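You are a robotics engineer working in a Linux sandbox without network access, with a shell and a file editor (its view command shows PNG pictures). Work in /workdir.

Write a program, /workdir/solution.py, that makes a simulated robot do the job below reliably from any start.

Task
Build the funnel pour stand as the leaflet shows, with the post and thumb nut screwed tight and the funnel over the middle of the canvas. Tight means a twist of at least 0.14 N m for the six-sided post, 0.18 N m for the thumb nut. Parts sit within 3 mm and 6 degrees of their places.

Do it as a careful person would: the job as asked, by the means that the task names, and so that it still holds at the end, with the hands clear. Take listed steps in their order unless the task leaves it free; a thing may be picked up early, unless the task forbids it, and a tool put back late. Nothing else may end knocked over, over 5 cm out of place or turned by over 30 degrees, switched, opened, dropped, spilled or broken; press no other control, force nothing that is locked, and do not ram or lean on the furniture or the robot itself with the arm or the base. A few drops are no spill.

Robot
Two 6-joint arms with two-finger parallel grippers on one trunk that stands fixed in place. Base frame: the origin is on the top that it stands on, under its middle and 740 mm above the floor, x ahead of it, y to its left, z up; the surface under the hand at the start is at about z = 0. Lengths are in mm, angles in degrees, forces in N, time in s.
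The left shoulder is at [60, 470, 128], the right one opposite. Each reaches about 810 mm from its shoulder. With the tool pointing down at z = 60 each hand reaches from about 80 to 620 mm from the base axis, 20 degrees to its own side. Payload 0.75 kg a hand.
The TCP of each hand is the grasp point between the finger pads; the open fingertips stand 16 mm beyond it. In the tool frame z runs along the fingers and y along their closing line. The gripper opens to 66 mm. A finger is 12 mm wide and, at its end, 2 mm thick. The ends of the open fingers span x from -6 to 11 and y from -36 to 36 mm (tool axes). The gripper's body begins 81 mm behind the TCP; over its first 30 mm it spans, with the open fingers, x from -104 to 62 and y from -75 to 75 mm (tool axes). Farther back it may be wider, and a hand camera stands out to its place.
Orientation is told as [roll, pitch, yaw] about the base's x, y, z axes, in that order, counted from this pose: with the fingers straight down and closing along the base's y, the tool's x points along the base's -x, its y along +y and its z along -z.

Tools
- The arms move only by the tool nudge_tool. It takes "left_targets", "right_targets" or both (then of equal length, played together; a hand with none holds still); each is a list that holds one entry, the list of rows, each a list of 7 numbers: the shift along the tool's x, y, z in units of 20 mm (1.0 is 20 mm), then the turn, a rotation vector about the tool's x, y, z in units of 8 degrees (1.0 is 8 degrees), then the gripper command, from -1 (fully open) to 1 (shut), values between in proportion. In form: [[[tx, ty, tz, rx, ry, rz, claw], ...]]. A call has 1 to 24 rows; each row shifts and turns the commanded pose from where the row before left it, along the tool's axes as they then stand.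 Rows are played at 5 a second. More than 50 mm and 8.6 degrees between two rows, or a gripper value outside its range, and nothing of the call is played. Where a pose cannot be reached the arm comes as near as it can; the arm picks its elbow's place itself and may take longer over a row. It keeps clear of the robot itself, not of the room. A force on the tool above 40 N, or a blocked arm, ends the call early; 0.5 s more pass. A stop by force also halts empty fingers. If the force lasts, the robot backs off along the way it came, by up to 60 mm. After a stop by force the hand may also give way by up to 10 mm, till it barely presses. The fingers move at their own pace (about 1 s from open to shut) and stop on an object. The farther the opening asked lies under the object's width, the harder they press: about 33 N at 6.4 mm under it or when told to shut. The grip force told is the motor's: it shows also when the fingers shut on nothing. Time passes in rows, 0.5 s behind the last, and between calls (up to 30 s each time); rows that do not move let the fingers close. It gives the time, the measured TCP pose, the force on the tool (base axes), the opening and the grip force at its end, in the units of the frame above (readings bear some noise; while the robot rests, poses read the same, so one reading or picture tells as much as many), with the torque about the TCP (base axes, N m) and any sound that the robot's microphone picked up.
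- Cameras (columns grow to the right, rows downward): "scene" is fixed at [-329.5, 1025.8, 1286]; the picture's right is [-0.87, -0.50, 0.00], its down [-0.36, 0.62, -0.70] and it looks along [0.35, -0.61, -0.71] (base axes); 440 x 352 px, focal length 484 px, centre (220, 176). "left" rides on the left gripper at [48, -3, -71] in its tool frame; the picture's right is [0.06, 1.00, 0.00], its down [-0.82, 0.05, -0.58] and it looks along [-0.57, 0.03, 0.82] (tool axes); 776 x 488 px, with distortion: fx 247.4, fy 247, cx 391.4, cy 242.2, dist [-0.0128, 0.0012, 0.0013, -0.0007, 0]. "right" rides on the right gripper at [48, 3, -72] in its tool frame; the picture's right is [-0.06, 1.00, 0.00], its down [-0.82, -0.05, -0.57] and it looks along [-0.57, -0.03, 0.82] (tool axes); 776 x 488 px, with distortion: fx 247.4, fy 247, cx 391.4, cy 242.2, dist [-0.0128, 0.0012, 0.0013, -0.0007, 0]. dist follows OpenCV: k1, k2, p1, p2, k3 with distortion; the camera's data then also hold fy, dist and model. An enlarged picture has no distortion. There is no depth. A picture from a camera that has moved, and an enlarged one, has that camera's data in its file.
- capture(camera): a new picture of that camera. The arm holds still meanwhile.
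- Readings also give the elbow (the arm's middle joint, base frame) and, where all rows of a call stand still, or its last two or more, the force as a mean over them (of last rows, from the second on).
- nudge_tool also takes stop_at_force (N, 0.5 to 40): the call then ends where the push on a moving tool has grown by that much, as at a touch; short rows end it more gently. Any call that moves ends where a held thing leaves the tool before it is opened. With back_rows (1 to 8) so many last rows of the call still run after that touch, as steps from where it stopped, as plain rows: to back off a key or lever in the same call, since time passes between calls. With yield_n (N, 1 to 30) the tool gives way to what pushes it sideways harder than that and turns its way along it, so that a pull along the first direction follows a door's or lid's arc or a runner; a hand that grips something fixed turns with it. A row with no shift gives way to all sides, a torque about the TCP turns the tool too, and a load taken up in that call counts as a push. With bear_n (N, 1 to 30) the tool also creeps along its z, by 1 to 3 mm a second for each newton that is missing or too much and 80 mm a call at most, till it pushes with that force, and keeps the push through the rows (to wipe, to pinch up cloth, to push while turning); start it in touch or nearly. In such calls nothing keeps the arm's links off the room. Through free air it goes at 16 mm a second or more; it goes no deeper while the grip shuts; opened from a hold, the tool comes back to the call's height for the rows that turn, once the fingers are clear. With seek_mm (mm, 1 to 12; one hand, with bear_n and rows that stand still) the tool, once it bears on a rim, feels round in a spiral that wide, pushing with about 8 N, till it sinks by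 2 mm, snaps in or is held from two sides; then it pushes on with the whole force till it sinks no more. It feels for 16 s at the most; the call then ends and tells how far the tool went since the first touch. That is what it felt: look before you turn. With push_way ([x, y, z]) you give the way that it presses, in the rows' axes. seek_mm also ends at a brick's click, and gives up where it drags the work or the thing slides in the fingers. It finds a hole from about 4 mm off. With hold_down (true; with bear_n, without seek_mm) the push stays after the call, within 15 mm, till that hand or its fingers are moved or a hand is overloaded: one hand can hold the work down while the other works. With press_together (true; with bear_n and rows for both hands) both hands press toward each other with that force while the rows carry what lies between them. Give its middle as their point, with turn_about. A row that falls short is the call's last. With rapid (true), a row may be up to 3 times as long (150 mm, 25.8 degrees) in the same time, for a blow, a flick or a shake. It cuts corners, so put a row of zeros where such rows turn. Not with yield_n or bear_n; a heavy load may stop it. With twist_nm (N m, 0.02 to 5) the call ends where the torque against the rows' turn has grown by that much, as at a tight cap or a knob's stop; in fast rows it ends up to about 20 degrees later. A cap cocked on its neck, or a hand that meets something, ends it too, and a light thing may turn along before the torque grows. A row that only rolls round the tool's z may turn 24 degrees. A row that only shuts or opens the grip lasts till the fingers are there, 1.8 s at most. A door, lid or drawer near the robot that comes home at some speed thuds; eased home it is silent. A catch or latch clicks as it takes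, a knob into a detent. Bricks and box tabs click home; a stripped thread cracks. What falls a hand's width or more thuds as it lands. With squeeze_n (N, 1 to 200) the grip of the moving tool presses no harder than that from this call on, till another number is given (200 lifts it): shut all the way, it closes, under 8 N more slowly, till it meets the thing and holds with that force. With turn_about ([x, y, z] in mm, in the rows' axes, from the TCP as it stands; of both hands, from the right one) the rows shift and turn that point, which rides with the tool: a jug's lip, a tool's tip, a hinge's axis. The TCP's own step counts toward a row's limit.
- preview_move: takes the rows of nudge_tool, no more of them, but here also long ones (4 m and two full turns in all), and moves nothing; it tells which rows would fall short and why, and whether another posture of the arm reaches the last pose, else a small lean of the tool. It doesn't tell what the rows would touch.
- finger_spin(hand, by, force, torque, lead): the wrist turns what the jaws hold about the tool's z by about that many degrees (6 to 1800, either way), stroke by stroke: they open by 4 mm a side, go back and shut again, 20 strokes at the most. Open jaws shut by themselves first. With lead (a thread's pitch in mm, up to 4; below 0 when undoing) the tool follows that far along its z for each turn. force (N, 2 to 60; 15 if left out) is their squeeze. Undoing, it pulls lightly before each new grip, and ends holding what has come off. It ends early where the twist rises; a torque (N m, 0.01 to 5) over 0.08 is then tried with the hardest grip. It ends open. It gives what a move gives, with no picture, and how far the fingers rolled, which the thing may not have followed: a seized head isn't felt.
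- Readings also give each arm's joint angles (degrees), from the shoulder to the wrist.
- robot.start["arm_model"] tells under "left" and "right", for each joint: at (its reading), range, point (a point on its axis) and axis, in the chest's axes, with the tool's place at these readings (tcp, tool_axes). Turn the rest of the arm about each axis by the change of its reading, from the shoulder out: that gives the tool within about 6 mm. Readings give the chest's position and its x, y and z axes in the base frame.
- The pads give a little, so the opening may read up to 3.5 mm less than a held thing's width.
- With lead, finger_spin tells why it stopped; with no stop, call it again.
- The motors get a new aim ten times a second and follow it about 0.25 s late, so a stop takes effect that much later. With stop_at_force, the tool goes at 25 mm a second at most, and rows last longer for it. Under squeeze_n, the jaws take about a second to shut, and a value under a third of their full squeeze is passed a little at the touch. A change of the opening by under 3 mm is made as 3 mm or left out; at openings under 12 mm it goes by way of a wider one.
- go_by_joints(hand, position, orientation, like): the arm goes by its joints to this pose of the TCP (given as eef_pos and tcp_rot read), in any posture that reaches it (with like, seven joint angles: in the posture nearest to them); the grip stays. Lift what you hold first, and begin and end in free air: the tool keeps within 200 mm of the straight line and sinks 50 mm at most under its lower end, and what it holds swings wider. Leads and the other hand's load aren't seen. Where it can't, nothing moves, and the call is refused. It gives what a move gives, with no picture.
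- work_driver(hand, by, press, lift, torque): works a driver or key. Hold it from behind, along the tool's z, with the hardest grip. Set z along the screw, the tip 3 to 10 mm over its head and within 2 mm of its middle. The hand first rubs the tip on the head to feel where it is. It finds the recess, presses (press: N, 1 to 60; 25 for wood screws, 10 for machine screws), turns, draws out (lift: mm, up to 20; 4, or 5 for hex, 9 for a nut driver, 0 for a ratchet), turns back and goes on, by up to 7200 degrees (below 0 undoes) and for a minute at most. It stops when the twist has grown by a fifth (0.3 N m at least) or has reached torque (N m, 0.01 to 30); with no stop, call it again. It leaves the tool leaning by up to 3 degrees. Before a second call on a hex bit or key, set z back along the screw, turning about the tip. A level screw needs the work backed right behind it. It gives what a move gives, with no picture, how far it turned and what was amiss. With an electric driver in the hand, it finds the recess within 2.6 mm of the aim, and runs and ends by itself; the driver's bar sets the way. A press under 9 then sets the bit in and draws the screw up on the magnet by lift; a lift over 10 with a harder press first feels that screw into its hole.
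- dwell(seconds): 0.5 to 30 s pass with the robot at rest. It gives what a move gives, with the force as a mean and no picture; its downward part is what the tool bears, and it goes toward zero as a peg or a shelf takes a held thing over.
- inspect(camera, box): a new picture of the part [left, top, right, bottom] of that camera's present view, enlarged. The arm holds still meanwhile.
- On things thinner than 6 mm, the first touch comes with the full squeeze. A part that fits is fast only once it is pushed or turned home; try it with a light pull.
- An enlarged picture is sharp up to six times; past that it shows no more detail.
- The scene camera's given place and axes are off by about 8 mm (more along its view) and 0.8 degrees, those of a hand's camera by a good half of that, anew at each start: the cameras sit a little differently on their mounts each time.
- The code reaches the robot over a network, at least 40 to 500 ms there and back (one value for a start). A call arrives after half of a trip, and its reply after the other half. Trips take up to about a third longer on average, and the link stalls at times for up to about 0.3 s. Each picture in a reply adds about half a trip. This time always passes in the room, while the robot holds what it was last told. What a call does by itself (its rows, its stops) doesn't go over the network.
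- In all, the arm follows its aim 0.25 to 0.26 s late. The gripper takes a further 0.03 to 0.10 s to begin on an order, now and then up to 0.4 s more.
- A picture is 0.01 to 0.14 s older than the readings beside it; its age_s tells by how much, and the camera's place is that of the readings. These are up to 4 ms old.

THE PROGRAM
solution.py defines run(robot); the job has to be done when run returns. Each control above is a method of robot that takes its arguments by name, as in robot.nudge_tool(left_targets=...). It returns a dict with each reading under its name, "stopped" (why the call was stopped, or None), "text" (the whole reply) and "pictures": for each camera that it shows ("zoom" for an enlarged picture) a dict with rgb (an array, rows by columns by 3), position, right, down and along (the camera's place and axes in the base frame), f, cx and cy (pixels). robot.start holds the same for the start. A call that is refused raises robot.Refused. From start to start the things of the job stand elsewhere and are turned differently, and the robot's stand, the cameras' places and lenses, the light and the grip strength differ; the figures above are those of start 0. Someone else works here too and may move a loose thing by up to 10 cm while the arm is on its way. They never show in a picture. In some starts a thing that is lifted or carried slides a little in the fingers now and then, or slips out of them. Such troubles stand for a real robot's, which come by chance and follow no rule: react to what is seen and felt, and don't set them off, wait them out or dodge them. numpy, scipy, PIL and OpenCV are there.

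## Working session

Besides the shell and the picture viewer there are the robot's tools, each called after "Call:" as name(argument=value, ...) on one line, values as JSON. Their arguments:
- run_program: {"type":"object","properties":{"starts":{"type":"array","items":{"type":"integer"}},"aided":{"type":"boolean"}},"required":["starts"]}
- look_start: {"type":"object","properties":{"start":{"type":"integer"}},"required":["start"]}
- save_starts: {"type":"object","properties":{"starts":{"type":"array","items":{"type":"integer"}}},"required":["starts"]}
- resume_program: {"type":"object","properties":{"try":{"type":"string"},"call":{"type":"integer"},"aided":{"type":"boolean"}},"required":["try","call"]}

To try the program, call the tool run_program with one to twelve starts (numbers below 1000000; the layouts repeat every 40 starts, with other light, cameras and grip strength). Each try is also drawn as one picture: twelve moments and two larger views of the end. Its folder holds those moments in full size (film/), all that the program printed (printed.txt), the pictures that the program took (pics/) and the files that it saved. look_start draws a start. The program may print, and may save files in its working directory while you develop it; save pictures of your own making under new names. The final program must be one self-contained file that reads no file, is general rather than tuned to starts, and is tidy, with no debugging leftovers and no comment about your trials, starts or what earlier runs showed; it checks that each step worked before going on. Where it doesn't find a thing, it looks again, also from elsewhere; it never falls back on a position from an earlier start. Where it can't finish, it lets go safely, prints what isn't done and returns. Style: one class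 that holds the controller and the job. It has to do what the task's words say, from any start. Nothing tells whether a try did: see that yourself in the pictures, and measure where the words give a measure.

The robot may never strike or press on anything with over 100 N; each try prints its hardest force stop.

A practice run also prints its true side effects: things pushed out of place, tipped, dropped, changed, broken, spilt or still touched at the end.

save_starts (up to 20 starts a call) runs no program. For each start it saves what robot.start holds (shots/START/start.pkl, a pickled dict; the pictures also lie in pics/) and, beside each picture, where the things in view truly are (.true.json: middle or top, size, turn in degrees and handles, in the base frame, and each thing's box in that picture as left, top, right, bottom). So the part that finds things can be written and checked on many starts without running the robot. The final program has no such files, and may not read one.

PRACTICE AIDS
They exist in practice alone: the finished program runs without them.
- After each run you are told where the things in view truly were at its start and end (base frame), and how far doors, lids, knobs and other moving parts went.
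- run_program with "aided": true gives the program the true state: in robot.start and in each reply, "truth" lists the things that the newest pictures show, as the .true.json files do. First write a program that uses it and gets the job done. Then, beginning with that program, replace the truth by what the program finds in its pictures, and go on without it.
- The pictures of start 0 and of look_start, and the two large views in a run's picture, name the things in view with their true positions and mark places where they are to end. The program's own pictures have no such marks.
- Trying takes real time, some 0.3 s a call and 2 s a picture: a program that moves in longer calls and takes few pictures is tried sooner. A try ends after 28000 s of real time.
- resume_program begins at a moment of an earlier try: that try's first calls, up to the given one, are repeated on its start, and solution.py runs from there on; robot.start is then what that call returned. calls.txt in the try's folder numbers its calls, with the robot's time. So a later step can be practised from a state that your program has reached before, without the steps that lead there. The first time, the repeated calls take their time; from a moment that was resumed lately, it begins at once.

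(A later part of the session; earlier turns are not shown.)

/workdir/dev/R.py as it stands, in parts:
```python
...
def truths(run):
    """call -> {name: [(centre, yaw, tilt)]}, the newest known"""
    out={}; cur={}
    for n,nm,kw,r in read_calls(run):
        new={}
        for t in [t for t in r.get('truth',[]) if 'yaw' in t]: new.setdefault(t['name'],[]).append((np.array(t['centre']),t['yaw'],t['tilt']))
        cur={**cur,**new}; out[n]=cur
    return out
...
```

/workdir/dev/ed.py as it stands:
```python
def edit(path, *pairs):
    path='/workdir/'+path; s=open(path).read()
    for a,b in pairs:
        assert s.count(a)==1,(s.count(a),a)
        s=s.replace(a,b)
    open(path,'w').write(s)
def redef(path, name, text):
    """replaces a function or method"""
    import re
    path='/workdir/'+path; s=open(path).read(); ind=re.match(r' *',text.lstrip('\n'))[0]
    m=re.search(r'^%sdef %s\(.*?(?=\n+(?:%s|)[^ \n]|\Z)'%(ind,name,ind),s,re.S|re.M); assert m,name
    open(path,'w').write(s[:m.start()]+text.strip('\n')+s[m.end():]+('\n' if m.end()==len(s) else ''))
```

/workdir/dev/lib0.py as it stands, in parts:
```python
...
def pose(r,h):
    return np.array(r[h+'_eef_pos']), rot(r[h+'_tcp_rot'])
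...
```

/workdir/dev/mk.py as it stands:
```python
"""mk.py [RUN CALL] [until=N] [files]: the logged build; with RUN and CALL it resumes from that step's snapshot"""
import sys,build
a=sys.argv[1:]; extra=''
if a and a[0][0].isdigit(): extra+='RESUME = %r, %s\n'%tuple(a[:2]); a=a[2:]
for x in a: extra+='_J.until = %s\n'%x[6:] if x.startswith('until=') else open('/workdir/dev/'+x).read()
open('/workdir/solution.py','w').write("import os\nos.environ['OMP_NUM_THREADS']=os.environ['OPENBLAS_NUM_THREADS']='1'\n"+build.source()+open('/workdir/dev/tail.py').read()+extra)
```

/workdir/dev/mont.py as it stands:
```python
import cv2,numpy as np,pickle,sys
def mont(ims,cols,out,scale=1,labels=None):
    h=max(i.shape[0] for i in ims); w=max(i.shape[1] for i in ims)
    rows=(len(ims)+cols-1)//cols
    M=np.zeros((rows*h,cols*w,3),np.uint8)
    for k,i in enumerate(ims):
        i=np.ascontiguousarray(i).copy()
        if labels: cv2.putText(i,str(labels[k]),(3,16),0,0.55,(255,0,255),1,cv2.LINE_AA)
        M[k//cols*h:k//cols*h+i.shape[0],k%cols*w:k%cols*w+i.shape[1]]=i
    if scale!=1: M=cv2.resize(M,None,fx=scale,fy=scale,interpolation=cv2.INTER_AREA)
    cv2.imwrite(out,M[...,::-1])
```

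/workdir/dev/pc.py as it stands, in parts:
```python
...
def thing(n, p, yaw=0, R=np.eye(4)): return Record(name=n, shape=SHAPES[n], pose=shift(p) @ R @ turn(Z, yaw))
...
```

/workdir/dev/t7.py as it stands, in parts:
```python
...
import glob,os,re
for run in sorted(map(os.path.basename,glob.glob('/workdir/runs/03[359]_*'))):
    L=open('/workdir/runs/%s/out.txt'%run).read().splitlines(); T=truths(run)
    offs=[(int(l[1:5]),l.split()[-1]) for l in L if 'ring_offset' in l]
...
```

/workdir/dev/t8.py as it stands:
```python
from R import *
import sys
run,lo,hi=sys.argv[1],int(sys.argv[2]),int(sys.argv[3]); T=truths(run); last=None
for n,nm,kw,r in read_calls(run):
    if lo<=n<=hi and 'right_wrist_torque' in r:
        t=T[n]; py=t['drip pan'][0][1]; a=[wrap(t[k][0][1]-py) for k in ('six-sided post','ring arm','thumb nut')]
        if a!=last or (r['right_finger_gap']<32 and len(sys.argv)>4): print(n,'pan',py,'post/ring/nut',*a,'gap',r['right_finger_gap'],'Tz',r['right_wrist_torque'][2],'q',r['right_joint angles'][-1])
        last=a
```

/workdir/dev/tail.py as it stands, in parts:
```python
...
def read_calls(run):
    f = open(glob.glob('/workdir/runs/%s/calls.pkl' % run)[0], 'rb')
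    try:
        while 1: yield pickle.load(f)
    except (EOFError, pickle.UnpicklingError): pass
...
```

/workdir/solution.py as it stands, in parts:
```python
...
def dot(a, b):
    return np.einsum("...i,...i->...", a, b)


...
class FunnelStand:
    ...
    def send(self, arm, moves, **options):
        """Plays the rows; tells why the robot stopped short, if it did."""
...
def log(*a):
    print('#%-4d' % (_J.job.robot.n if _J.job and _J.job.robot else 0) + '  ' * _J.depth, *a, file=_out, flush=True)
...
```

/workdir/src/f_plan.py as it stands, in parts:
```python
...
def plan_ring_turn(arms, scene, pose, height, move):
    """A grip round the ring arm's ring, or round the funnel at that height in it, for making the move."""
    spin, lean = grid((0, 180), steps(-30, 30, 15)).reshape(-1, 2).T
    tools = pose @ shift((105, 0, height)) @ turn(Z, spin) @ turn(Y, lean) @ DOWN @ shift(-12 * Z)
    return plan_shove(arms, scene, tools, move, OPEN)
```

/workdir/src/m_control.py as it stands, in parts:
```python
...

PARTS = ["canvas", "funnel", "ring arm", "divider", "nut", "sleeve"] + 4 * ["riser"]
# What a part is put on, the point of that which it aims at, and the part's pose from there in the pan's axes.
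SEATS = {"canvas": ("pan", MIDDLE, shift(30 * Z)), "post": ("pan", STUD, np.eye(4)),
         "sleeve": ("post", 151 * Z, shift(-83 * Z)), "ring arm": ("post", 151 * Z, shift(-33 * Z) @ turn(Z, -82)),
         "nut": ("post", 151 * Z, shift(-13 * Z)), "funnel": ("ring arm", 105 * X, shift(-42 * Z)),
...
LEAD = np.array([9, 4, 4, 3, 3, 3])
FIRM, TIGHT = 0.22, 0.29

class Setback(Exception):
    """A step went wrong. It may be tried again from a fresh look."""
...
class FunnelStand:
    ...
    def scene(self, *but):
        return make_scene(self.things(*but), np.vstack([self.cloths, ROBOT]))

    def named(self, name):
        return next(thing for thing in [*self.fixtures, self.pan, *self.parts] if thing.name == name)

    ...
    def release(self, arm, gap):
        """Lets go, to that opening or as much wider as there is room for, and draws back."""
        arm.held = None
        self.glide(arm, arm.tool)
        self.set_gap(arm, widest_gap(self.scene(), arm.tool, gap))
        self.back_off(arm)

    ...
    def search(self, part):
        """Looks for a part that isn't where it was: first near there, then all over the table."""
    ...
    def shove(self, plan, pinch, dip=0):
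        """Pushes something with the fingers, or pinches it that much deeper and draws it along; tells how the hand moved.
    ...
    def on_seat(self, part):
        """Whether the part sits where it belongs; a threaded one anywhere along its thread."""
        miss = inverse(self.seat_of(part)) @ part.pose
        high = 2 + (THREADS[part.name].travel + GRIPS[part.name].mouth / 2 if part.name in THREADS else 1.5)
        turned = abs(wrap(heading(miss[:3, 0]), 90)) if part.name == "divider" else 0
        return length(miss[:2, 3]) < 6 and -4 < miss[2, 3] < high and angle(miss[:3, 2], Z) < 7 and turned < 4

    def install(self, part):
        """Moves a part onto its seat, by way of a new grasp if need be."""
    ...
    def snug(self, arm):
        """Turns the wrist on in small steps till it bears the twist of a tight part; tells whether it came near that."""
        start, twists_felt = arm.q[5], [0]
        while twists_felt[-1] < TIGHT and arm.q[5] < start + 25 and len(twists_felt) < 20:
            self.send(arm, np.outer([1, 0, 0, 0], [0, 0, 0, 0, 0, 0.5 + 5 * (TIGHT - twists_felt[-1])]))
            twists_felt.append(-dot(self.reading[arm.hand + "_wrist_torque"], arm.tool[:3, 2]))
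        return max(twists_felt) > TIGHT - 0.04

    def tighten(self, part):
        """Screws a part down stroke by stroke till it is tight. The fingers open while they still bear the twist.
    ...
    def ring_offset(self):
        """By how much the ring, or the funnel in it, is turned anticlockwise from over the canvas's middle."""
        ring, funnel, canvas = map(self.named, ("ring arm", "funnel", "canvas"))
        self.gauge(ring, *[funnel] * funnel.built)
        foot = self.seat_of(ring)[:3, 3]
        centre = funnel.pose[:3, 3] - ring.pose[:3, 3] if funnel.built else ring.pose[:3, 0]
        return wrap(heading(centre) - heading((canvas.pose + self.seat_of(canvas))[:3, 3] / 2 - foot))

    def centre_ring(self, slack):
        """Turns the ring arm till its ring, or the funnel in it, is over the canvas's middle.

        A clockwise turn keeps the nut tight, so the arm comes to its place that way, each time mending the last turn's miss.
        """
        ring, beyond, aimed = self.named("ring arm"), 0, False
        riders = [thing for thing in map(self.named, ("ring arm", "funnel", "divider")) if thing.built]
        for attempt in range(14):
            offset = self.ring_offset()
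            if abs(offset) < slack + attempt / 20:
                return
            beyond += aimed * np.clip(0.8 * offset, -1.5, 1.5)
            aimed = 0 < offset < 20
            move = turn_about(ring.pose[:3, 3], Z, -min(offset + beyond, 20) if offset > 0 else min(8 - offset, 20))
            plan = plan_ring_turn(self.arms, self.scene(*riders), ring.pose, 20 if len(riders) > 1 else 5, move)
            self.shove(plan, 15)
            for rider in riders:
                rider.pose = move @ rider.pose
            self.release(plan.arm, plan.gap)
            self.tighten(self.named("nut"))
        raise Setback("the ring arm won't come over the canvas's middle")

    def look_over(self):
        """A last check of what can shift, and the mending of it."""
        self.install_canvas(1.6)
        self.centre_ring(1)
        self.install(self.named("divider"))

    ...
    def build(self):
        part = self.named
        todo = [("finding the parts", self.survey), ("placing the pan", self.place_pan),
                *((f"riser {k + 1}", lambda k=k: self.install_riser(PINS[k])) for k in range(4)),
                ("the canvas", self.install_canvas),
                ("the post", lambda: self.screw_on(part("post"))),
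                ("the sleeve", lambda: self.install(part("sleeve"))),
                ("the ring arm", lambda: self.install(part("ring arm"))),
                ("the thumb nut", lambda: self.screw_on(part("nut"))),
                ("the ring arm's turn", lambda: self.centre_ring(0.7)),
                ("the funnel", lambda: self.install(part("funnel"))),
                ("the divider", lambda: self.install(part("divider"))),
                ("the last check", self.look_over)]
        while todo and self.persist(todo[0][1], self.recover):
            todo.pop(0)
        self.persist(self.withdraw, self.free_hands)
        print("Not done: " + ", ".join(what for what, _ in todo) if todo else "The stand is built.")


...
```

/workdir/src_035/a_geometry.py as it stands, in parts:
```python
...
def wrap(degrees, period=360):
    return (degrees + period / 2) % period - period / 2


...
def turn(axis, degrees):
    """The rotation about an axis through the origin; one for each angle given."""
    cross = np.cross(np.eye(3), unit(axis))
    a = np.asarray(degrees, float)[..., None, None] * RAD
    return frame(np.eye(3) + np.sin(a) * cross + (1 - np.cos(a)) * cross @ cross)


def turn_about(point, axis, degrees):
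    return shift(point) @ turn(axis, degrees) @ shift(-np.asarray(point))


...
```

```bash
cd /workdir/dev; sed -n 149,206p ../runs/039_start68/out.txt | cut -c1-170; python3 t8.py 035_start55 793 837 v | cut -c1-100;  python3 t8.py 033_start51 993 1061 v | cut -c1-100
```

```text
#559  STEP 10
#559  install ring arm
#567    find ring arm [ 397.4 -396.4    6.1] t0 h-179 0.61/0.84 
#567    on_seat False [ 122.4 -385.4 -123.6] 
#567    plan_move right 0.1 pick [ 396.6 -397.3   27.2] lean 7>46 place [185.4 -51.8 151.2] lean 7>-121  
#572    confirm [ 398.9 -397.7    6.3] t0 h-180 0.77 
#576    take_hold ring arm in tool [-2.9 -0.5 18.9] h-135 F[ 2.1 -0.6  7.1] gap 23.0 
#577    insert right ring arm
#583      measure_grip in tool [-2.7  0.7 18.9] axis [ 13.7   0.4 -99.1] h-133 0.87 
#583      track_pan True [265.7 -44.    0.8] t0 h96 0.74/0.91 
#583      track_base [185.5 -52.8  11.3] t0 h-53 0.81 
#592      feel_down True foot [-0.   0.4 28. ] 
#595      lower True miss [-0.2 -0.2 -1.5] F[1.  0.5 5.8] gap 23.0 
#606    track_pan True [265.5 -44.5  -0.5] t0 h96 0.68/0.95 
#606    find ring arm [184.4 -51.3 123.2] t2 h14 0.53/0.69 
#606    on_seat False [-0.7  1.5 -6.4] 
#606    plan_move right 1.0 pick [184.6 -51.4 143.1] lean 0>-32 place [185.7 -52.7 149.4] lean 0>-144  
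#611    confirm [187.7 -54.1 122.9] t1 h16 0.69 
#615    take_hold ring arm in tool [-0.7  0.  19.8] h135 F[-0.4 -3.3  2.2] gap 22.4 
#616    insert right ring arm
#620      measure_grip in tool [ 1.8  0.9 14.6] axis [  -2.1   -1.6 -100. ] h139 0.82 
#620      track_pan True [266.6 -44.6  -0.1] t0 h96 0.75/0.84 
#620      track_base [186.7 -53.1  10.2] t0 h-53 0.67 
#632      feel_down True foot [-0.5 -0.2 27.5] 
#635      lower True miss [-0.4  0.1 -0.6] F[-1.   1.4  8.7] gap 22.4 
#646    track_pan True [266.1 -44.6  -0.3] t0 h96 0.65/0.85 
#646    find ring arm [274.9 -60.6  33.5] t137 h-176 0.39/0.41 
#646    find ring arm [186.  -54.1 127.1] t3 h4 0.71/0.65 (3s)
#654    track_pan True [266.1 -44.5  -0.4] t0 h96 0.70/0.84 
#654    find ring arm [186.  -53.7 127.2] t3 h4 0.71/0.66 
#654    on_seat True [ 1.  -1.1 -3.2] 
#654  STEP 11
#654  install nut
#662    find nut [ 260.9 -335.8    7.4] t1 h-133 0.65/0.92 
#662    on_seat False [-289.3  -43.4 -141.1] 
#662    plan_move right 0.0 pick [ 260.9 -335.7   26.4] lean 0>21 place [184.8 -52.8 174.7] lean 0>-7  
#666    confirm [ 260.4 -335.7    7.6] t0 h82 0.80 
#672    take_hold nut in tool [-0.5 -0.6 18.9] h120 F[7.  4.4 0.4] gap 26.9 
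#673    insert right nut
#678      measure_grip in tool [-0.5  0.7 19. ] axis [  -0.1    0.3 -100. ] h119 0.86 
#678      track_pan True [265.6 -44.6   0.4] t0 h96 0.81/0.95 
#678      track_base [186.7 -53.9  10.8] t0 h-52 0.76 
#687      feel_down True foot [-0.6 -0.1  1. ] 
#688      lower True miss [-0.8 -0.3 -1.3] F[ 2.7 11.7  6.4] gap 26.9 
#700    track_pan True [266.4 -44.4  -0.6] t0 h96 0.68/0.62 
#700    find nut [185.3 -52.2 154.9] t1 h-6 0.61/0.67 
#700    on_seat True [1.9 1.8 7. ] 
#700  tighten nut
#705    track_pan True [265.4 -44.6   0.3] t0 h96 0.83/0.94 
#705    confirm [185.6 -54.1 155.3] t0 h-167 0.82 
#773    STOP stopped in row 14 (right hand): the torque grew by the amount asked; the commanded pose is
#776    snug True q5 2 T 0.30 F[ 0.6 -0.1 -0.8] gap 26.9 
#788  track_pan True [265.4 -45.3   0.7] t0 h96 0.78/0.92 
#788  find nut [184.9 -54.  148. ] t0 h72 0.80/0.73 
#788  STEP 12
#792  track_pan True [265.7 -45.6  -0.7] t0 h96 0.78/0.91 
#792  gauge ring arm [ -0.9   0.8  -0.6 -11.5] 0.84 
#792  ring_offset -4.02 
794 pan -112.0 post/ring/nut 75.0 0.0 -117.0 gap 66.0 Tz 0.02 q -9.3
802 pan -112.0 post/ring/nut 79.0 4.0 -113.0 gap 66.0 Tz 0.02 q 39.5
803 pan -112.0 post/ring/nut 82.0 8.0 -109.0 gap 66.0 Tz 0.02 q 39.5
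804 pan -112.0 post/ring/nut 83.0 9.0 -108.0 gap 66.0 Tz 0.02 q 39.5
817 pan -112.0 post/ring/nut 83.0 9.0 -108.0 gap 28.8 Tz 0.03 q -119.0
818 pan -112.0 post/ring/nut 83.0 9.0 -108.0 gap 28.8 Tz 0.14 q -118.6
819 pan -112.0 post/ring/nut 83.0 9.0 -108.0 gap 28.8 Tz 0.12 q -117.0
820 pan -112.0 post/ring/nut 83.0 9.0 -108.0 gap 28.8 Tz 0.16 q -115.5
821 pan -112.0 post/ring/nut 83.0 9.0 -108.0 gap 28.6 Tz 0.1 q -114.1
822 pan -112.0 post/ring/nut 83.0 9.0 -108.0 gap 28.6 Tz 0.11 q -112.9
823 pan -112.0 post/ring/nut 83.0 9.0 -108.0 gap 28.3 Tz 0.09 q -110.9
824 pan -112.0 post/ring/nut 83.0 9.0 -108.0 gap 28.1 Tz 0.1 q -109.5
825 pan -112.0 post/ring/nut 83.0 9.0 -108.0 gap 27.8 Tz 0.02 q -107.9
826 pan -112.0 post/ring/nut 83.0 9.0 -108.0 gap 27.6 Tz -0.02 q -105.7
827 pan -112.0 post/ring/nut 83.0 9.0 -108.0 gap 27.1 Tz -0.04 q -103.5
828 pan -112.0 post/ring/nut 83.0 9.0 -108.0 gap 26.9 Tz 0.09 q -102.5
829 pan -112.0 post/ring/nut 83.0 9.0 -108.0 gap 26.9 Tz 0.23 q -101.6
830 pan -112.0 post/ring/nut 83.0 9.0 -109.0 gap 26.9 Tz 0.27 q -101.0
831 pan -112.0 post/ring/nut 82.0 9.0 -109.0 gap 26.9 Tz 0.28 q -100.3
832 pan -112.0 post/ring/nut 82.0 9.0 -110.0 gap 26.9 Tz 0.29 q -100.0
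833 pan -112.0 post/ring/nut 82.0 9.0 -110.0 gap 26.9 Tz 0.28 q -99.4
834 pan -112.0 post/ring/nut 82.0 8.0 -111.0 gap 26.9 Tz 0.28 q -98.7
835 pan -112.0 post/ring/nut 81.0 8.0 -111.0 gap 26.9 Tz 0.27 q -98.2
836 pan -112.0 post/ring/nut 81.0 8.0 -112.0 gap 26.9 Tz 0.31 q -97.5
994 pan -96.0 post/ring/nut 14.0 -1.0 142.0 gap 65.7 Tz -0.01 q -8.3
1003 pan -96.0 post/ring/nut 15.0 0.0 142.0 gap 65.7 Tz 0.03 q 39.7
1004 pan -96.0 post/ring/nut 18.0 2.0 145.0 gap 65.7 Tz 0.02 q 39.7
1005 pan -96.0 post/ring/nut 22.0 7.0 149.0 gap 65.7 Tz 0.0 q 39.7
1006 pan -96.0 post/ring/nut 25.0 9.0 152.0 gap 65.7 Tz 0.02 q 39.7
1016 pan -96.0 post/ring/nut 25.0 9.0 152.0 gap 28.3 Tz 0.07 q -136.8
1017 pan -96.0 post/ring/nut 24.0 9.0 151.0 gap 28.3 Tz 0.24 q -136.2
1018 pan -96.0 post/ring/nut 24.0 8.0 151.0 gap 28.3 Tz 0.28 q -135.5
1019 pan -96.0 post/ring/nut 23.0 8.0 150.0 gap 28.3 Tz 0.22 q -134.8
1020 pan -96.0 post/ring/nut 22.0 7.0 149.0 gap 28.3 Tz 0.25 q -133.7
1021 pan -96.0 post/ring/nut 22.0 7.0 149.0 gap 28.3 Tz 0.25 q -133.3
1022 pan -96.0 post/ring/nut 22.0 6.0 148.0 gap 28.3 Tz 0.28 q -132.8
1023 pan -96.0 post/ring/nut 21.0 6.0 148.0 gap 28.3 Tz 0.29 q -132.2
1024 pan -96.0 post/ring/nut 21.0 6.0 147.0 gap 48.3 Tz 0.02 q -130.6
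1039 pan -96.0 post/ring/nut 21.0 6.0 148.0 gap 66.0 Tz -0.02 q 40.0
1040 pan -96.0 post/ring/nut 19.0 4.0 146.0 gap 66.0 Tz 0.01 q 40.0
1041 pan -96.0 post/ring/nut 17.0 2.0 144.0 gap 66.0 Tz 0.01 q 40.0
1042 pan -96.0 post/ring/nut 16.0 1.0 143.0 gap 66.0 Tz 0.01 q 40.0
1052 pan -96.0 post/ring/nut 16.0 1.0 143.0 gap 27.6 Tz 0.09 q -132.5
1053 pan -96.0 post/ring/nut 16.0 1.0 142.0 gap 27.6 Tz 0.29 q -132.2
```

```bash
cd /workdir/dev; cat h52.py; grep -n STEP ../runs/039_start70/out.txt; cat > hq.py <<'E'
_roll0 = FunnelStand.roll
def _roll(s, arm, degrees, **k):
    if 'twist_nm' not in k: return _roll0(s, arm, degrees, **k)
    q0 = arm.q[5]; T = 0; out = []
    while arm.q[5] < q0 + degrees - 2:
        d = min(20 if T < 0.09 else 4, q0 + degrees - arm.q[5])
        s.send(arm, np.outer([.5, .5, 0, 0], [0, 0, 0, 0, 0, d]) if d <= 4 else np.outer([.25, .25, .25, .25], [0, 0, 0, 0, 0, d]))
        T = -dot(s.reading[arm.hand + '_wrist_torque'], arm.tool[:3, 2]); out.append('%.0f:%.2f' % (arm.q[5], T))
        if T > 0.4: log('ROLL', *out); return 'tight'
    log('ROLL', *out)
FunnelStand.roll = _roll
E
python3 mk.py 039_start70 $(grep "STEP 8" ../runs/039_start70/out.txt | cut -c2-5) until=11 hq.py; grep -n "^RESUME" ../solution.py
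```

```text
def _hook(job):
    job.canvas_laid=True; job.fallen=job.named('post'); job.recover()
_J.hook=_hook
_J.until=8
1:#0    STEP 1
14:#57   STEP 2
31:#135  STEP 3
46:#180  STEP 4
61:#234  STEP 5
76:#282  STEP 6
91:#333  STEP 7
109:#403  STEP 8
131:#507  STEP 9
147:#569  STEP 10
163:#617  STEP 11
186:#769  STEP 12
199:#807  STEP 13
215:#857  STEP 14
231:#907  STEP 15
242:#923  STEP 16
2164:RESUME = None
2175:RESUME = '039_start70', 403
```

Call:
resume_program(try="039_start70", call=403, aided=true)

```text
start 70: the program ran to its end; ended at 1533 s after 565 calls; force stops 0; side effects: none; picture: runs/040_start70/film.png
truly, at the start (base frame, mm): drip pan middle [352.0, 70.0, 11.0], turned -89.0 degrees; canvas riser middle [430.0, 355.0, 21.0], turned -51.0 degrees; canvas riser middle [453.0, 297.0, 21.0], turned 114.0 degrees; canvas riser middle [333.0, 227.0, 21.0], turned -167.0 degrees; canvas riser middle [265.0, 221.0, 21.0], turned 155.0 degrees; small canvas middle [325.0, 325.0, 49.0], turned -90.0 degrees; spacer sleeve middle [488.0, -217.0, 31.0], turned -66.0 degrees; ring arm middle [335.0, -250.0, 16.0], turned -90.0 degrees; pouring funnel middle [440.0, -145.0, 49.0], turned 90.0 degrees; funnel divider middle [341.0, -143.0, 28.0], turned 147.0 degrees; six-sided post middle [455.0, -285.0, 82.0], turned 90.0 degrees; thumb nut middle [256.0, -140.0, 14.0], turned -148.0 degrees; funnel board middle [365.0, -205.0, 31.0], turned -90.0 degrees; riser board middle [365.0, 325.0, 21.0], turned -90.0 degrees; funnel stand leaflet middle [643.0, 27.0, 133.0], turned -88.0 degrees; red painting t-shirt middle [306.0, -479.0, 35.0], its own corners (two of the hem, then the upper outer ends) [[247.0, -503.0, 1.0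], [297.0, -456.0, 1.0], [412.0, -489.0, 1.0], [331.0, -518.0, 1.0]], the middle of its top edge [322.0, -500.0, 77.0], 17% lying open
truly, at the end (base frame, mm): drip pan middle [191.0, 24.0, 11.0], turned -87.0 degrees; canvas riser middle [204.0, -35.0, 23.0], turned 137.0 degrees; canvas riser middle [133.0, -39.0, 23.0], turned -20.0 degrees; small canvas middle [166.0, 23.0, 46.0], turned 92.0 degrees; spacer sleeve middle [271.0, 28.0, 101.0], turned -50.0 degrees; ring arm middle [211.0, 17.0, 136.0], turned -80.0 degrees; pouring funnel middle [439.0, -146.0, 49.0], turned 90.0 degrees; funnel divider middle [340.0, -143.0, 28.0], turned 147.0 degrees; six-sided post middle [270.0, 27.0, 84.0], turned 152.0 degrees; thumb nut middle [270.0, 27.0, 154.0], turned -147.0 degrees; red painting t-shirt middle [306.0, -479.0, 35.0], its own corners (two of the hem, then the upper outer ends) [[247.0, -503.0, 1.0], [297.0, -456.0, 1.0], [412.0, -489.0, 1.0], [331.0, -518.0, 1.0]], the middle of its top edge [322.0, -500.0, 77.0], 17% lying open; funnel board middle [364.0, -205.0, 31.0], turned -90.0 degrees; riser board middle [365.0, 325.0, 21.0], turned -90.0 degrees; funnel stand leaflet middle [643.0, 27.0, 133.0], turned -88.0 degrees
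Not done: the ring arm's turn, the funnel, the divider, the last check
```

```bash
cd /workdir/dev; grep -n "ROLL\|snug\|STEP" ../runs/040_start70/out.txt | cut -c1-900
```

```text
1:#403  STEP 8
13:#452    ROLL -98:-0.00 -78:0.05 -58:0.07 -38:0.10 -34:0.01 -14:0.02 6:0.02 26:0.04 46:0.06 66:0.07 86:0.04 106:0.01 126:0.02 140:0.05
20:#483    ROLL -85:0.04 -65:0.00 -46:0.06 -25:0.08 -5:0.05 14:0.08 35:0.07 55:0.04 74:0.02 95:0.06 115:0.03 134:0.02
21:#503    ROLL -85:0.04 -65:0.02 -45:0.01 -25:0.03 -5:0.03 15:0.01 35:0.08 55:0.07 75:0.07 95:0.06 115:0.08 135:0.06
22:#522    ROLL -85:0.04 -65:0.08 -45:0.05 -25:0.05 -5:-0.01 15:0.02 35:0.03 55:0.04 75:0.02 95:0.02 115:-0.00 135:0.03
23:#542    ROLL -85:0.02 -65:0.06 -46:0.05 -25:0.04 -5:0.02 15:0.07 35:0.06 55:0.04 75:0.04 95:0.04 115:0.05 135:0.04
24:#567    ROLL -85:-0.00 -65:0.05 -45:0.08 -25:0.04 -5:0.08 15:0.07 35:0.04 55:0.06 75:0.06 95:0.10 98:0.21 102:0.16 106:0.18 109:0.19 113:0.32 117:0.32 120:0.51
25:#568    snug True q5 122 T 0.58 F[-3.9  5.1 -5. ] gap 20.5 
28:#580  STEP 9
48:#637  STEP 10
65:#690  STEP 11
84:#766    ROLL -122:0.02 -102:0.04 -82:0.06 -62:0.13 -58:0.07 -38:0.05 -18:0.08 2:0.07 22:0.09 26:0.07 46:0.06 66:0.06 84:0.02
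85:#793    ROLL -121:0.01 -101:0.11 -97:0.03 -77:0.13 -74:0.09 -69:0.09 -49:0.12 -45:0.12 -41:0.10 -37:0.13 -33:0.10 -29:0.11 -25:0.08 -5:0.06 15:0.06 35:0.05 55:0.05 75:0.06 85:0.09
86:#813    ROLL -120:0.02 -99:0.06 -79:0.08 -60:0.03 -39:0.11 -36:0.04 -16:0.06 4:0.05 24:0.05 44:0.06 64:0.09 69:0.06 86:0.07
87:#833    ROLL -119:0.06 -99:0.06 -79:0.03 -59:0.05 -39:0.03 -19:0.07 1:0.03 21:0.02 41:0.08 61:0.05 81:0.02 86:0.09
88:#850    ROLL -119:0.05 -99:0.06 -79:0.03 -59:0.07 -39:0.06 -19:0.11 -15:0.01 5:0.03 25:0.05 45:0.08 65:0.03 85:0.05
89:#869    ROLL -120:0.02 -99:0.02 -80:0.02 -60:0.02 -39:0.04 -20:0.08 0:0.04 20:0.07 40:0.05 60:0.06 80:0.02 85:0.02
90:#887    ROLL -120:0.05 -100:0.09 -80:0.10 -76:0.05 -56:0.04 -36:0.09 -32:0.05 -12:0.05 8:0.02 28:0.03 48:0.05 68:0.06 86:0.00
91:#904    ROLL -119:0.06 -100:0.05 -79:0.08 -60:0.05 -39:0.06 -20:0.05 0:0.03 20:0.04 41:0.09 44:0.07 64:0.02 85:0.02
92:#924    ROLL -120:0.04 -100:0.04 -80:0.05 -60:0.06 -40:0.08 -20:0.04 -0:0.01 19:0.04 40:0.04 60:0.04 80:0.05 85:0.05
93:#944    ROLL -119:0.03 -100:0.03 -80:0.02 -59:0.05 -40:0.04 -20:0.06 1:0.03 20:0.04 41:0.05 61:0.03 80:0.12 84:0.07
94:#955    ROLL -122:0.36 -118:0.36 -115:0.47
95:#956    snug True q5 -113 T 0.45 F[-0.6 -2.1 -1. ] gap 27.0 
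```

```bash
cd /workdir/dev; python3 - <<'E'
from R import *
run='040_start70'
T=truths(run)
print(min(T),max(T))
for n,nm,kw,r in read_calls(run):
    if (556<=n<=570 or 940<=n<=958) and 'right_wrist_torque' in r:
        t=T[n]; py=t['drip pan'][0][1]; a=[wrap(t[k][0][1]-py) for k in ('six-sided post','ring arm','thumb nut')]
        print(n,*a,[(h,r[h+'_finger_gap'],r[h+'_wrist_torque'][2],r[h+'_joint angles'][-1]) for h in ('left','right')])
E
```

```text
0 968
556 -17.0 -2.0 -60.0 [('left', 20.1, 0.07, -14.9), ('right', 66.0, -0.05, 38.7)]
557 -37.0 -2.0 -60.0 [('left', 20.1, 0.04, -35.0), ('right', 66.0, -0.02, 38.7)]
558 -57.0 -2.0 -60.0 [('left', 20.1, 0.06, -55.2), ('right', 66.0, -0.02, 38.7)]
559 -77.0 -2.0 -60.0 [('left', 20.1, 0.06, -74.7), ('right', 66.0, 0.0, 38.7)]
560 -97.0 -2.0 -60.0 [('left', 20.1, 0.1, -94.7), ('right', 66.0, -0.03, 38.7)]
561 -100.0 -2.0 -60.0 [('left', 20.1, 0.21, -98.4), ('right', 66.0, -0.01, 38.7)]
562 -104.0 -2.0 -60.0 [('left', 20.1, 0.16, -102.5), ('right', 66.0, -0.02, 38.7)]
563 -108.0 -2.0 -60.0 [('left', 20.1, 0.18, -106.1), ('right', 66.0, 0.03, 38.7)]
564 -111.0 -2.0 -60.0 [('left', 20.1, 0.19, -109.5), ('right', 66.0, -0.04, 38.7)]
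565 -115.0 -2.0 -60.0 [('left', 20.1, 0.32, -113.4), ('right', 66.0, -0.05, 38.7)]
566 -119.0 -2.0 -60.0 [('left', 20.1, 0.32, -117.2), ('right', 66.0, -0.03, 38.7)]
567 -120.0 -2.0 -60.0 [('left', 20.5, 0.51, -120.0), ('right', 66.0, -0.01, 38.7)]
568 -120.0 -2.0 -60.0 [('left', 20.5, 0.58, -121.7), ('right', 66.0, -0.02, 38.7)]
569 -120.0 -2.0 -60.0 [('left', 47.7, 0.06, -124.9), ('right', 66.0, 0.01, 38.7)]
570 -120.0 -2.0 -60.0 [('left', 47.7, 0.02, -124.9), ('right', 66.0, -0.05, 38.7)]
940 -121.0 7.0 30.0 [('left', 27.0, 0.04, -20.5), ('right', 66.0, -0.03, 39.4)]
941 -121.0 7.0 10.0 [('left', 27.0, 0.05, -40.6), ('right', 66.0, -0.03, 39.4)]
942 -121.0 7.0 -10.0 [('left', 27.0, 0.03, -60.7), ('right', 66.0, -0.01, 39.4)]
943 -121.0 7.0 -30.0 [('left', 27.0, 0.12, -80.5), ('right', 66.0, -0.03, 39.4)]
944 -121.0 7.0 -33.0 [('left', 27.0, 0.07, -84.3), ('right', 66.0, 0.01, 39.4)]
945 -121.0 7.0 -33.0 [('left', 48.0, 0.0, -84.8), ('right', 66.0, 0.02, 39.4)]
946 -121.0 7.0 -33.0 [('left', 48.0, -0.03, -84.9), ('right', 66.0, 0.02, 39.4)]
947 -121.0 7.0 -33.0 [('left', 48.0, -0.04, 139.7), ('right', 66.0, 0.03, 39.4)]
948 -121.0 7.0 -33.0 [('left', 48.0, 0.0, 140.3), ('right', 66.0, 0.0, 39.4)]
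949 -121.0 7.0 -33.0 [('left', 48.0, 0.03, 139.7), ('right', 66.0, 0.02, 39.4)]
950 -121.0 7.0 -33.0 [('left', 48.0, 0.01, 139.4), ('right', 66.0, 0.02, 39.4)]
951 -121.0 7.0 -33.0 [('left', 48.0, 0.0, 139.7), ('right', 66.0, 0.01, 39.4)]
952 -121.0 7.0 -33.0 [('left', 27.0, 0.03, 140.1), ('right', 66.0, -0.01, 39.4)]
953 -121.0 7.0 -51.0 [('left', 27.0, 0.36, 122.2), ('right', 66.0, -0.01, 39.4)]
954 -121.0 7.0 -55.0 [('left', 27.0, 0.36, 118.4), ('right', 66.0, 0.03, 39.4)]
955 -121.0 7.0 -58.0 [('left', 27.0, 0.47, 114.9), ('right', 66.0, -0.03, 39.4)]
956 -121.0 7.0 -60.0 [('left', 27.0, 0.45, 113.1), ('right', 66.0, 0.0, 39.4)]
957 -121.0 7.0 -60.0 [('left', 48.0, 0.01, 110.1), ('right', 66.0, -0.02, 39.4)]
958 -121.0 7.0 -60.0 [('left', 48.0, 0.04, 110.1), ('right', 66.0, 0.01, 39.4)]
```

```bash
cd /workdir/dev; cat > t20.py <<'E'
from R import *
import glob,os,re,sys
for run in sorted(map(os.path.basename,glob.glob('/workdir/runs/'+sys.argv[1]))):
    L=open('/workdir/runs/%s/out.txt'%run).read().splitlines(); T=truths(run)
    def ang(n): 
        t=T[n]; py=t['drip pan'][0][1]; return np.array([wrap(t[k][0][1]-py) for k in ('six-sided post','ring arm','thumb nut')])
    ev=[(int(l[1:5]),l[5:].split()) for l in L if l.startswith('#') and re.search('ring_offset|tighten nut|STEP 1[3-6]',l)]
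    out=[]
    for (n,a),(m,b) in zip(ev,ev[1:]):
        if a[0]=='ring_offset' and m>n: out.append('%s turn%s'%(a[1],wrap(ang(m)-ang(n)).astype(int)))
        elif a[0]=='tighten' and out: out.append('snug%s'%wrap(ang(m)-ang(n)).astype(int))
    print(run[4:],' '.join(out).replace('  ',' '))
E
python3 t20.py '03[359]_*'
```

```text
start44 
start45 6.87 turn[ 0 -6 -5] snug[0 0 0] 0.41 turn[0 0 0]
start46 
start47 5.95 turn[ 0 -6 -3] snug[ 0 0 -1] -0.31 turn[0 0 0]
start48 5.64 turn[ 0 -6 -2] snug[0 0 0] 0.87 turn[0 0 0]
start49 6.97 turn[ 0 -6 -3] snug[ 0 -1 0] 0.76 turn[1 1 0] snug[-1 -1 -1] 0.12 turn[0 0 0]
start50 
start51 7.52 turn[ 0 -6 -4] snug[ 0 0 -1] 1.40 turn[1 0 1] snug[-1 -1 -1] 0.92 turn[2 2 1] snug[-1 -2 -1] 1.14 turn[1 1 1] snug[-1 -1 -1] 1.14 turn[1 0 1] snug[-2 -1 -2] -0.91 turn[11 10 10] snug[-4 -3 -5] 7.02 turn[-5 -5 -4] snug[ 0 0 -1] 0.72 turn[0 0 0]
start54 6.65 turn[ 0 -6 -4] snug[ 0 0 -1] 1.07 turn[0 0 0] snug[0 0 0] 0.09 turn[0 0 0]
start55 7.77 turn[-1 -8 -5] snug[-1 0 -2] -1.02 turn[8 9 9] snug[-2 -1 -4] 7.02 turn[-5 -6 -5] snug[-1 -1 -1] -0.31 turn[0 0 0]
start56 8.53 turn[ 0 -9 -1] snug[ 0 0 -1] 2.04 turn[ 0 -2 -1] snug[ 0 0 -1] -0.88 turn[0 0 0]
start57 5.90 turn[ 0 -4 -2] snug[ 0 0 -1] 0.97 turn[ 0 -2 -1] snug[0 0 0] -0.21 turn[0 0 0]
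start59 3.50 turn[ 0 -4 0] snug[ 0 0 -1] -0.14 turn[0 0 0]
start60 6.36 turn[ 0 -6 -3] snug[ 0 0 -1] 0.35 turn[0 0 0]
start61 3.57 turn[ 0 -3 -1] snug[0 0 0] 1.15 turn[0 0 0] snug[ 0 0 -1] -0.08 turn[0 0 0]
start62 6.93 turn[ 0 -7 -3] snug[ 0 0 -1] -0.02 turn[0 0 0]
start68 -4.02 turn[11 12 11] snug[-2 -2 -3] 5.67 turn[-6 -6 -6] snug[-3 -3 -5] -3.84 turn[ 7 11 10] snug[-1 -2 -3] 5.80 turn[-4 -4 -4] snug[ 0 -1 0] 2.73 turn[-2 -3 -2] snug[-1 0 -1] -0.26 turn[0 0 0]
start69 4.50 turn[ 0 -4 -3] snug[ 0 0 -1] 0.31 turn[0 0 0]
start70 6.44 turn[ 0 -6 -5] snug[0 0 0] 0.04 turn[0 0 0]
start71 8.39 turn[ 0 -8 -5] snug[ 0 0 -1] 0.71 turn[0 0 0]
start72 
start73 5.97 turn[ 0 -4 -2] snug[ 0 0 -1] 1.19 turn[ 0 -2 0] snug[0 0 0] -0.13 turn[0 0 0]
```

```bash
cd /workdir/dev; cat ed.py; python3 - <<'E'
from ed import *
M='/workdir/src/m_control.py'
redef(M,'centre_ring','''    def turn_ring(self, aim, slack):
        """Turns the ring arm till its ring, or the funnel in it, lies that far anticlockwise of the canvas's middle.

        Each turn allows for the last one's miss. A long anticlockwise turn loosens the threads, so it is followed up.
        """
        ring, nut, beyond, aimed = self.named("ring arm"), self.named("nut"), 0, False
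        riders = [thing for thing in map(self.named, ("ring arm", "funnel", "divider")) if thing.built]
        for attempt in range(14):
            offset = self.ring_offset() - aim
            if abs(offset) < slack + attempt / 20:
                return
            beyond += aimed * np.clip(0.8 * offset, -1.5, 1.5)
            aimed = -5 < offset < 20
            move = turn_about(ring.pose[:3, 3], Z, -np.clip(offset + beyond, -20, 20))
            plan = plan_ring_turn(self.arms, self.scene(*riders), ring.pose, 20 if len(riders) > 1 else -2, move)
            self.shove(plan, 15)
            for rider in riders:
                rider.pose = move @ rider.pose
            self.release(plan.arm, plan.gap)
            if offset < -5 and nut.built:
                self.tighten(nut)
        raise Setback("the ring arm won't come to its place")

    def install_ring(self):
        """Puts the ring arm on a little anticlockwise of its place, since only clockwise turns keep the nut tight."""
        self.install(self.named("ring arm"))
        self.turn_ring(RING_LEAD, 3.5)
''')
edit(M,('self.centre_ring(1)','self.turn_ring(0, 1)'),('self.centre_ring(0.7)','self.turn_ring(0, 0.7)'),
 ('("the ring arm", lambda: self.install(part("ring arm")))','("the ring arm", self.install_ring)'),
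 ('FIRM, TIGHT = 0.22, 0.29','FIRM, TIGHT = 0.22, 0.34'),('0.5 + 5 * (TIGHT','0.8 + 5 * (TIGHT'),
 ('turn(Z, -82)','turn(Z, RING_LEAD - 90)'),('PARTS = ["canvas"','RING_LEAD = 8\nPARTS = ["canvas"'),
 ('-4 < miss[2, 3] < high','-9 < miss[2, 3] < high'))
E
python3 mk.py; grep -n "centre_ring" ../src/* tail.py
```

```text
def edit(path, *pairs):
    path='/workdir/'+path; s=open(path).read()
    for a,b in pairs:
        assert s.count(a)==1,(s.count(a),a)
        s=s.replace(a,b)
    open(path,'w').write(s)
def redef(path, name, text):
    """replaces a function or method"""
    import re
    path='/workdir/'+path; s=open(path).read(); ind=re.match(r' *',text.lstrip('\n'))[0]
    m=re.search(r'^%sdef %s\(.*?(?=\n+(?:%s|)[^ \n]|\Z)'%(ind,name,ind),s,re.S|re.M); assert m,name
    open(path,'w').write(s[:m.start()]+text.strip('\n')+s[m.end():]+('\n' if m.end()==len(s) else ''))
../src/m_control.py:722:    def centre_ring(self, slack):
../src/m_control.py:747:        self.centre_ring(1)
../src/m_control.py:776:                ("the ring arm's turn", lambda: self.centre_ring(0.7)),Traceback (most recent call last):
  File "<stdin>", line 3, in <module>
  File "/workdir/dev/ed.py", line 10, in redef
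    path='/workdir/'+path; s=open(path).read(); ind=re.match(r' *',text.lstrip('\n'))[0]
                             ~~~~^^^^^^
FileNotFoundError: [Errno 2] No such file or directory: '/workdir//workdir/src/m_control.py'
```

```bash
cd /workdir/dev; python3 - <<'E'
from ed import *
M='src/m_control.py'
redef(M,'centre_ring','''    def turn_ring(self, aim, slack):
        """Turns the ring arm till its ring, or the funnel in it, lies that far anticlockwise of the canvas's middle.

        Each turn allows for the last one's miss. A long anticlockwise turn loosens the threads, so it is followed up.
        """
        ring, nut, beyond, aimed = self.named("ring arm"), self.named("nut"), 0, False
        riders = [thing for thing in map(self.named, ("ring arm", "funnel", "divider")) if thing.built]
        for attempt in range(14):
            offset = self.ring_offset() - aim
            if abs(offset) < slack + attempt / 20:
                return
            beyond += aimed * np.clip(0.8 * offset, -1.5, 1.5)
            aimed = -5 < offset < 20
            move = turn_about(ring.pose[:3, 3], Z, -np.clip(offset + beyond, -20, 20))
            plan = plan_ring_turn(self.arms, self.scene(*riders), ring.pose, 20 if len(riders) > 1 else -2, move)
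            self.shove(plan, 15)
            for rider in riders:
                rider.pose = move @ rider.pose
            self.release(plan.arm, plan.gap)
            if offset < -5 and nut.built:
                self.tighten(nut)
        raise Setback("the ring arm won't come to its place")

    def install_ring(self):
        """Puts the ring arm on a little anticlockwise of its place, since only clockwise turns keep the nut tight."""
        self.install(self.named("ring arm"))
        self.turn_ring(RING_LEAD, 3.5)
''')
edit(M,('self.centre_ring(1)','self.turn_ring(0, 1)'),('self.centre_ring(0.7)','self.turn_ring(0, 0.7)'),
 ('("the ring arm", lambda: self.install(part("ring arm")))','("the ring arm", self.install_ring)'),
 ('FIRM, TIGHT = 0.22, 0.29','FIRM, TIGHT = 0.22, 0.34'),('0.5 + 5 * (TIGHT','0.8 + 5 * (TIGHT'),
 ('turn(Z, -82)','turn(Z, RING_LEAD - 90)'),('PARTS = ["canvas"','RING_LEAD = 8\nPARTS = ["canvas"'),
 ('-4 < miss[2, 3] < high','-9 < miss[2, 3] < high'))
E
python3 mk.py; grep -n "centre_ring" ../src/* tail.py; python3 -c "import ast;ast.parse(open('/workdir/solution.py').read())"
```

```text
(no output)
```

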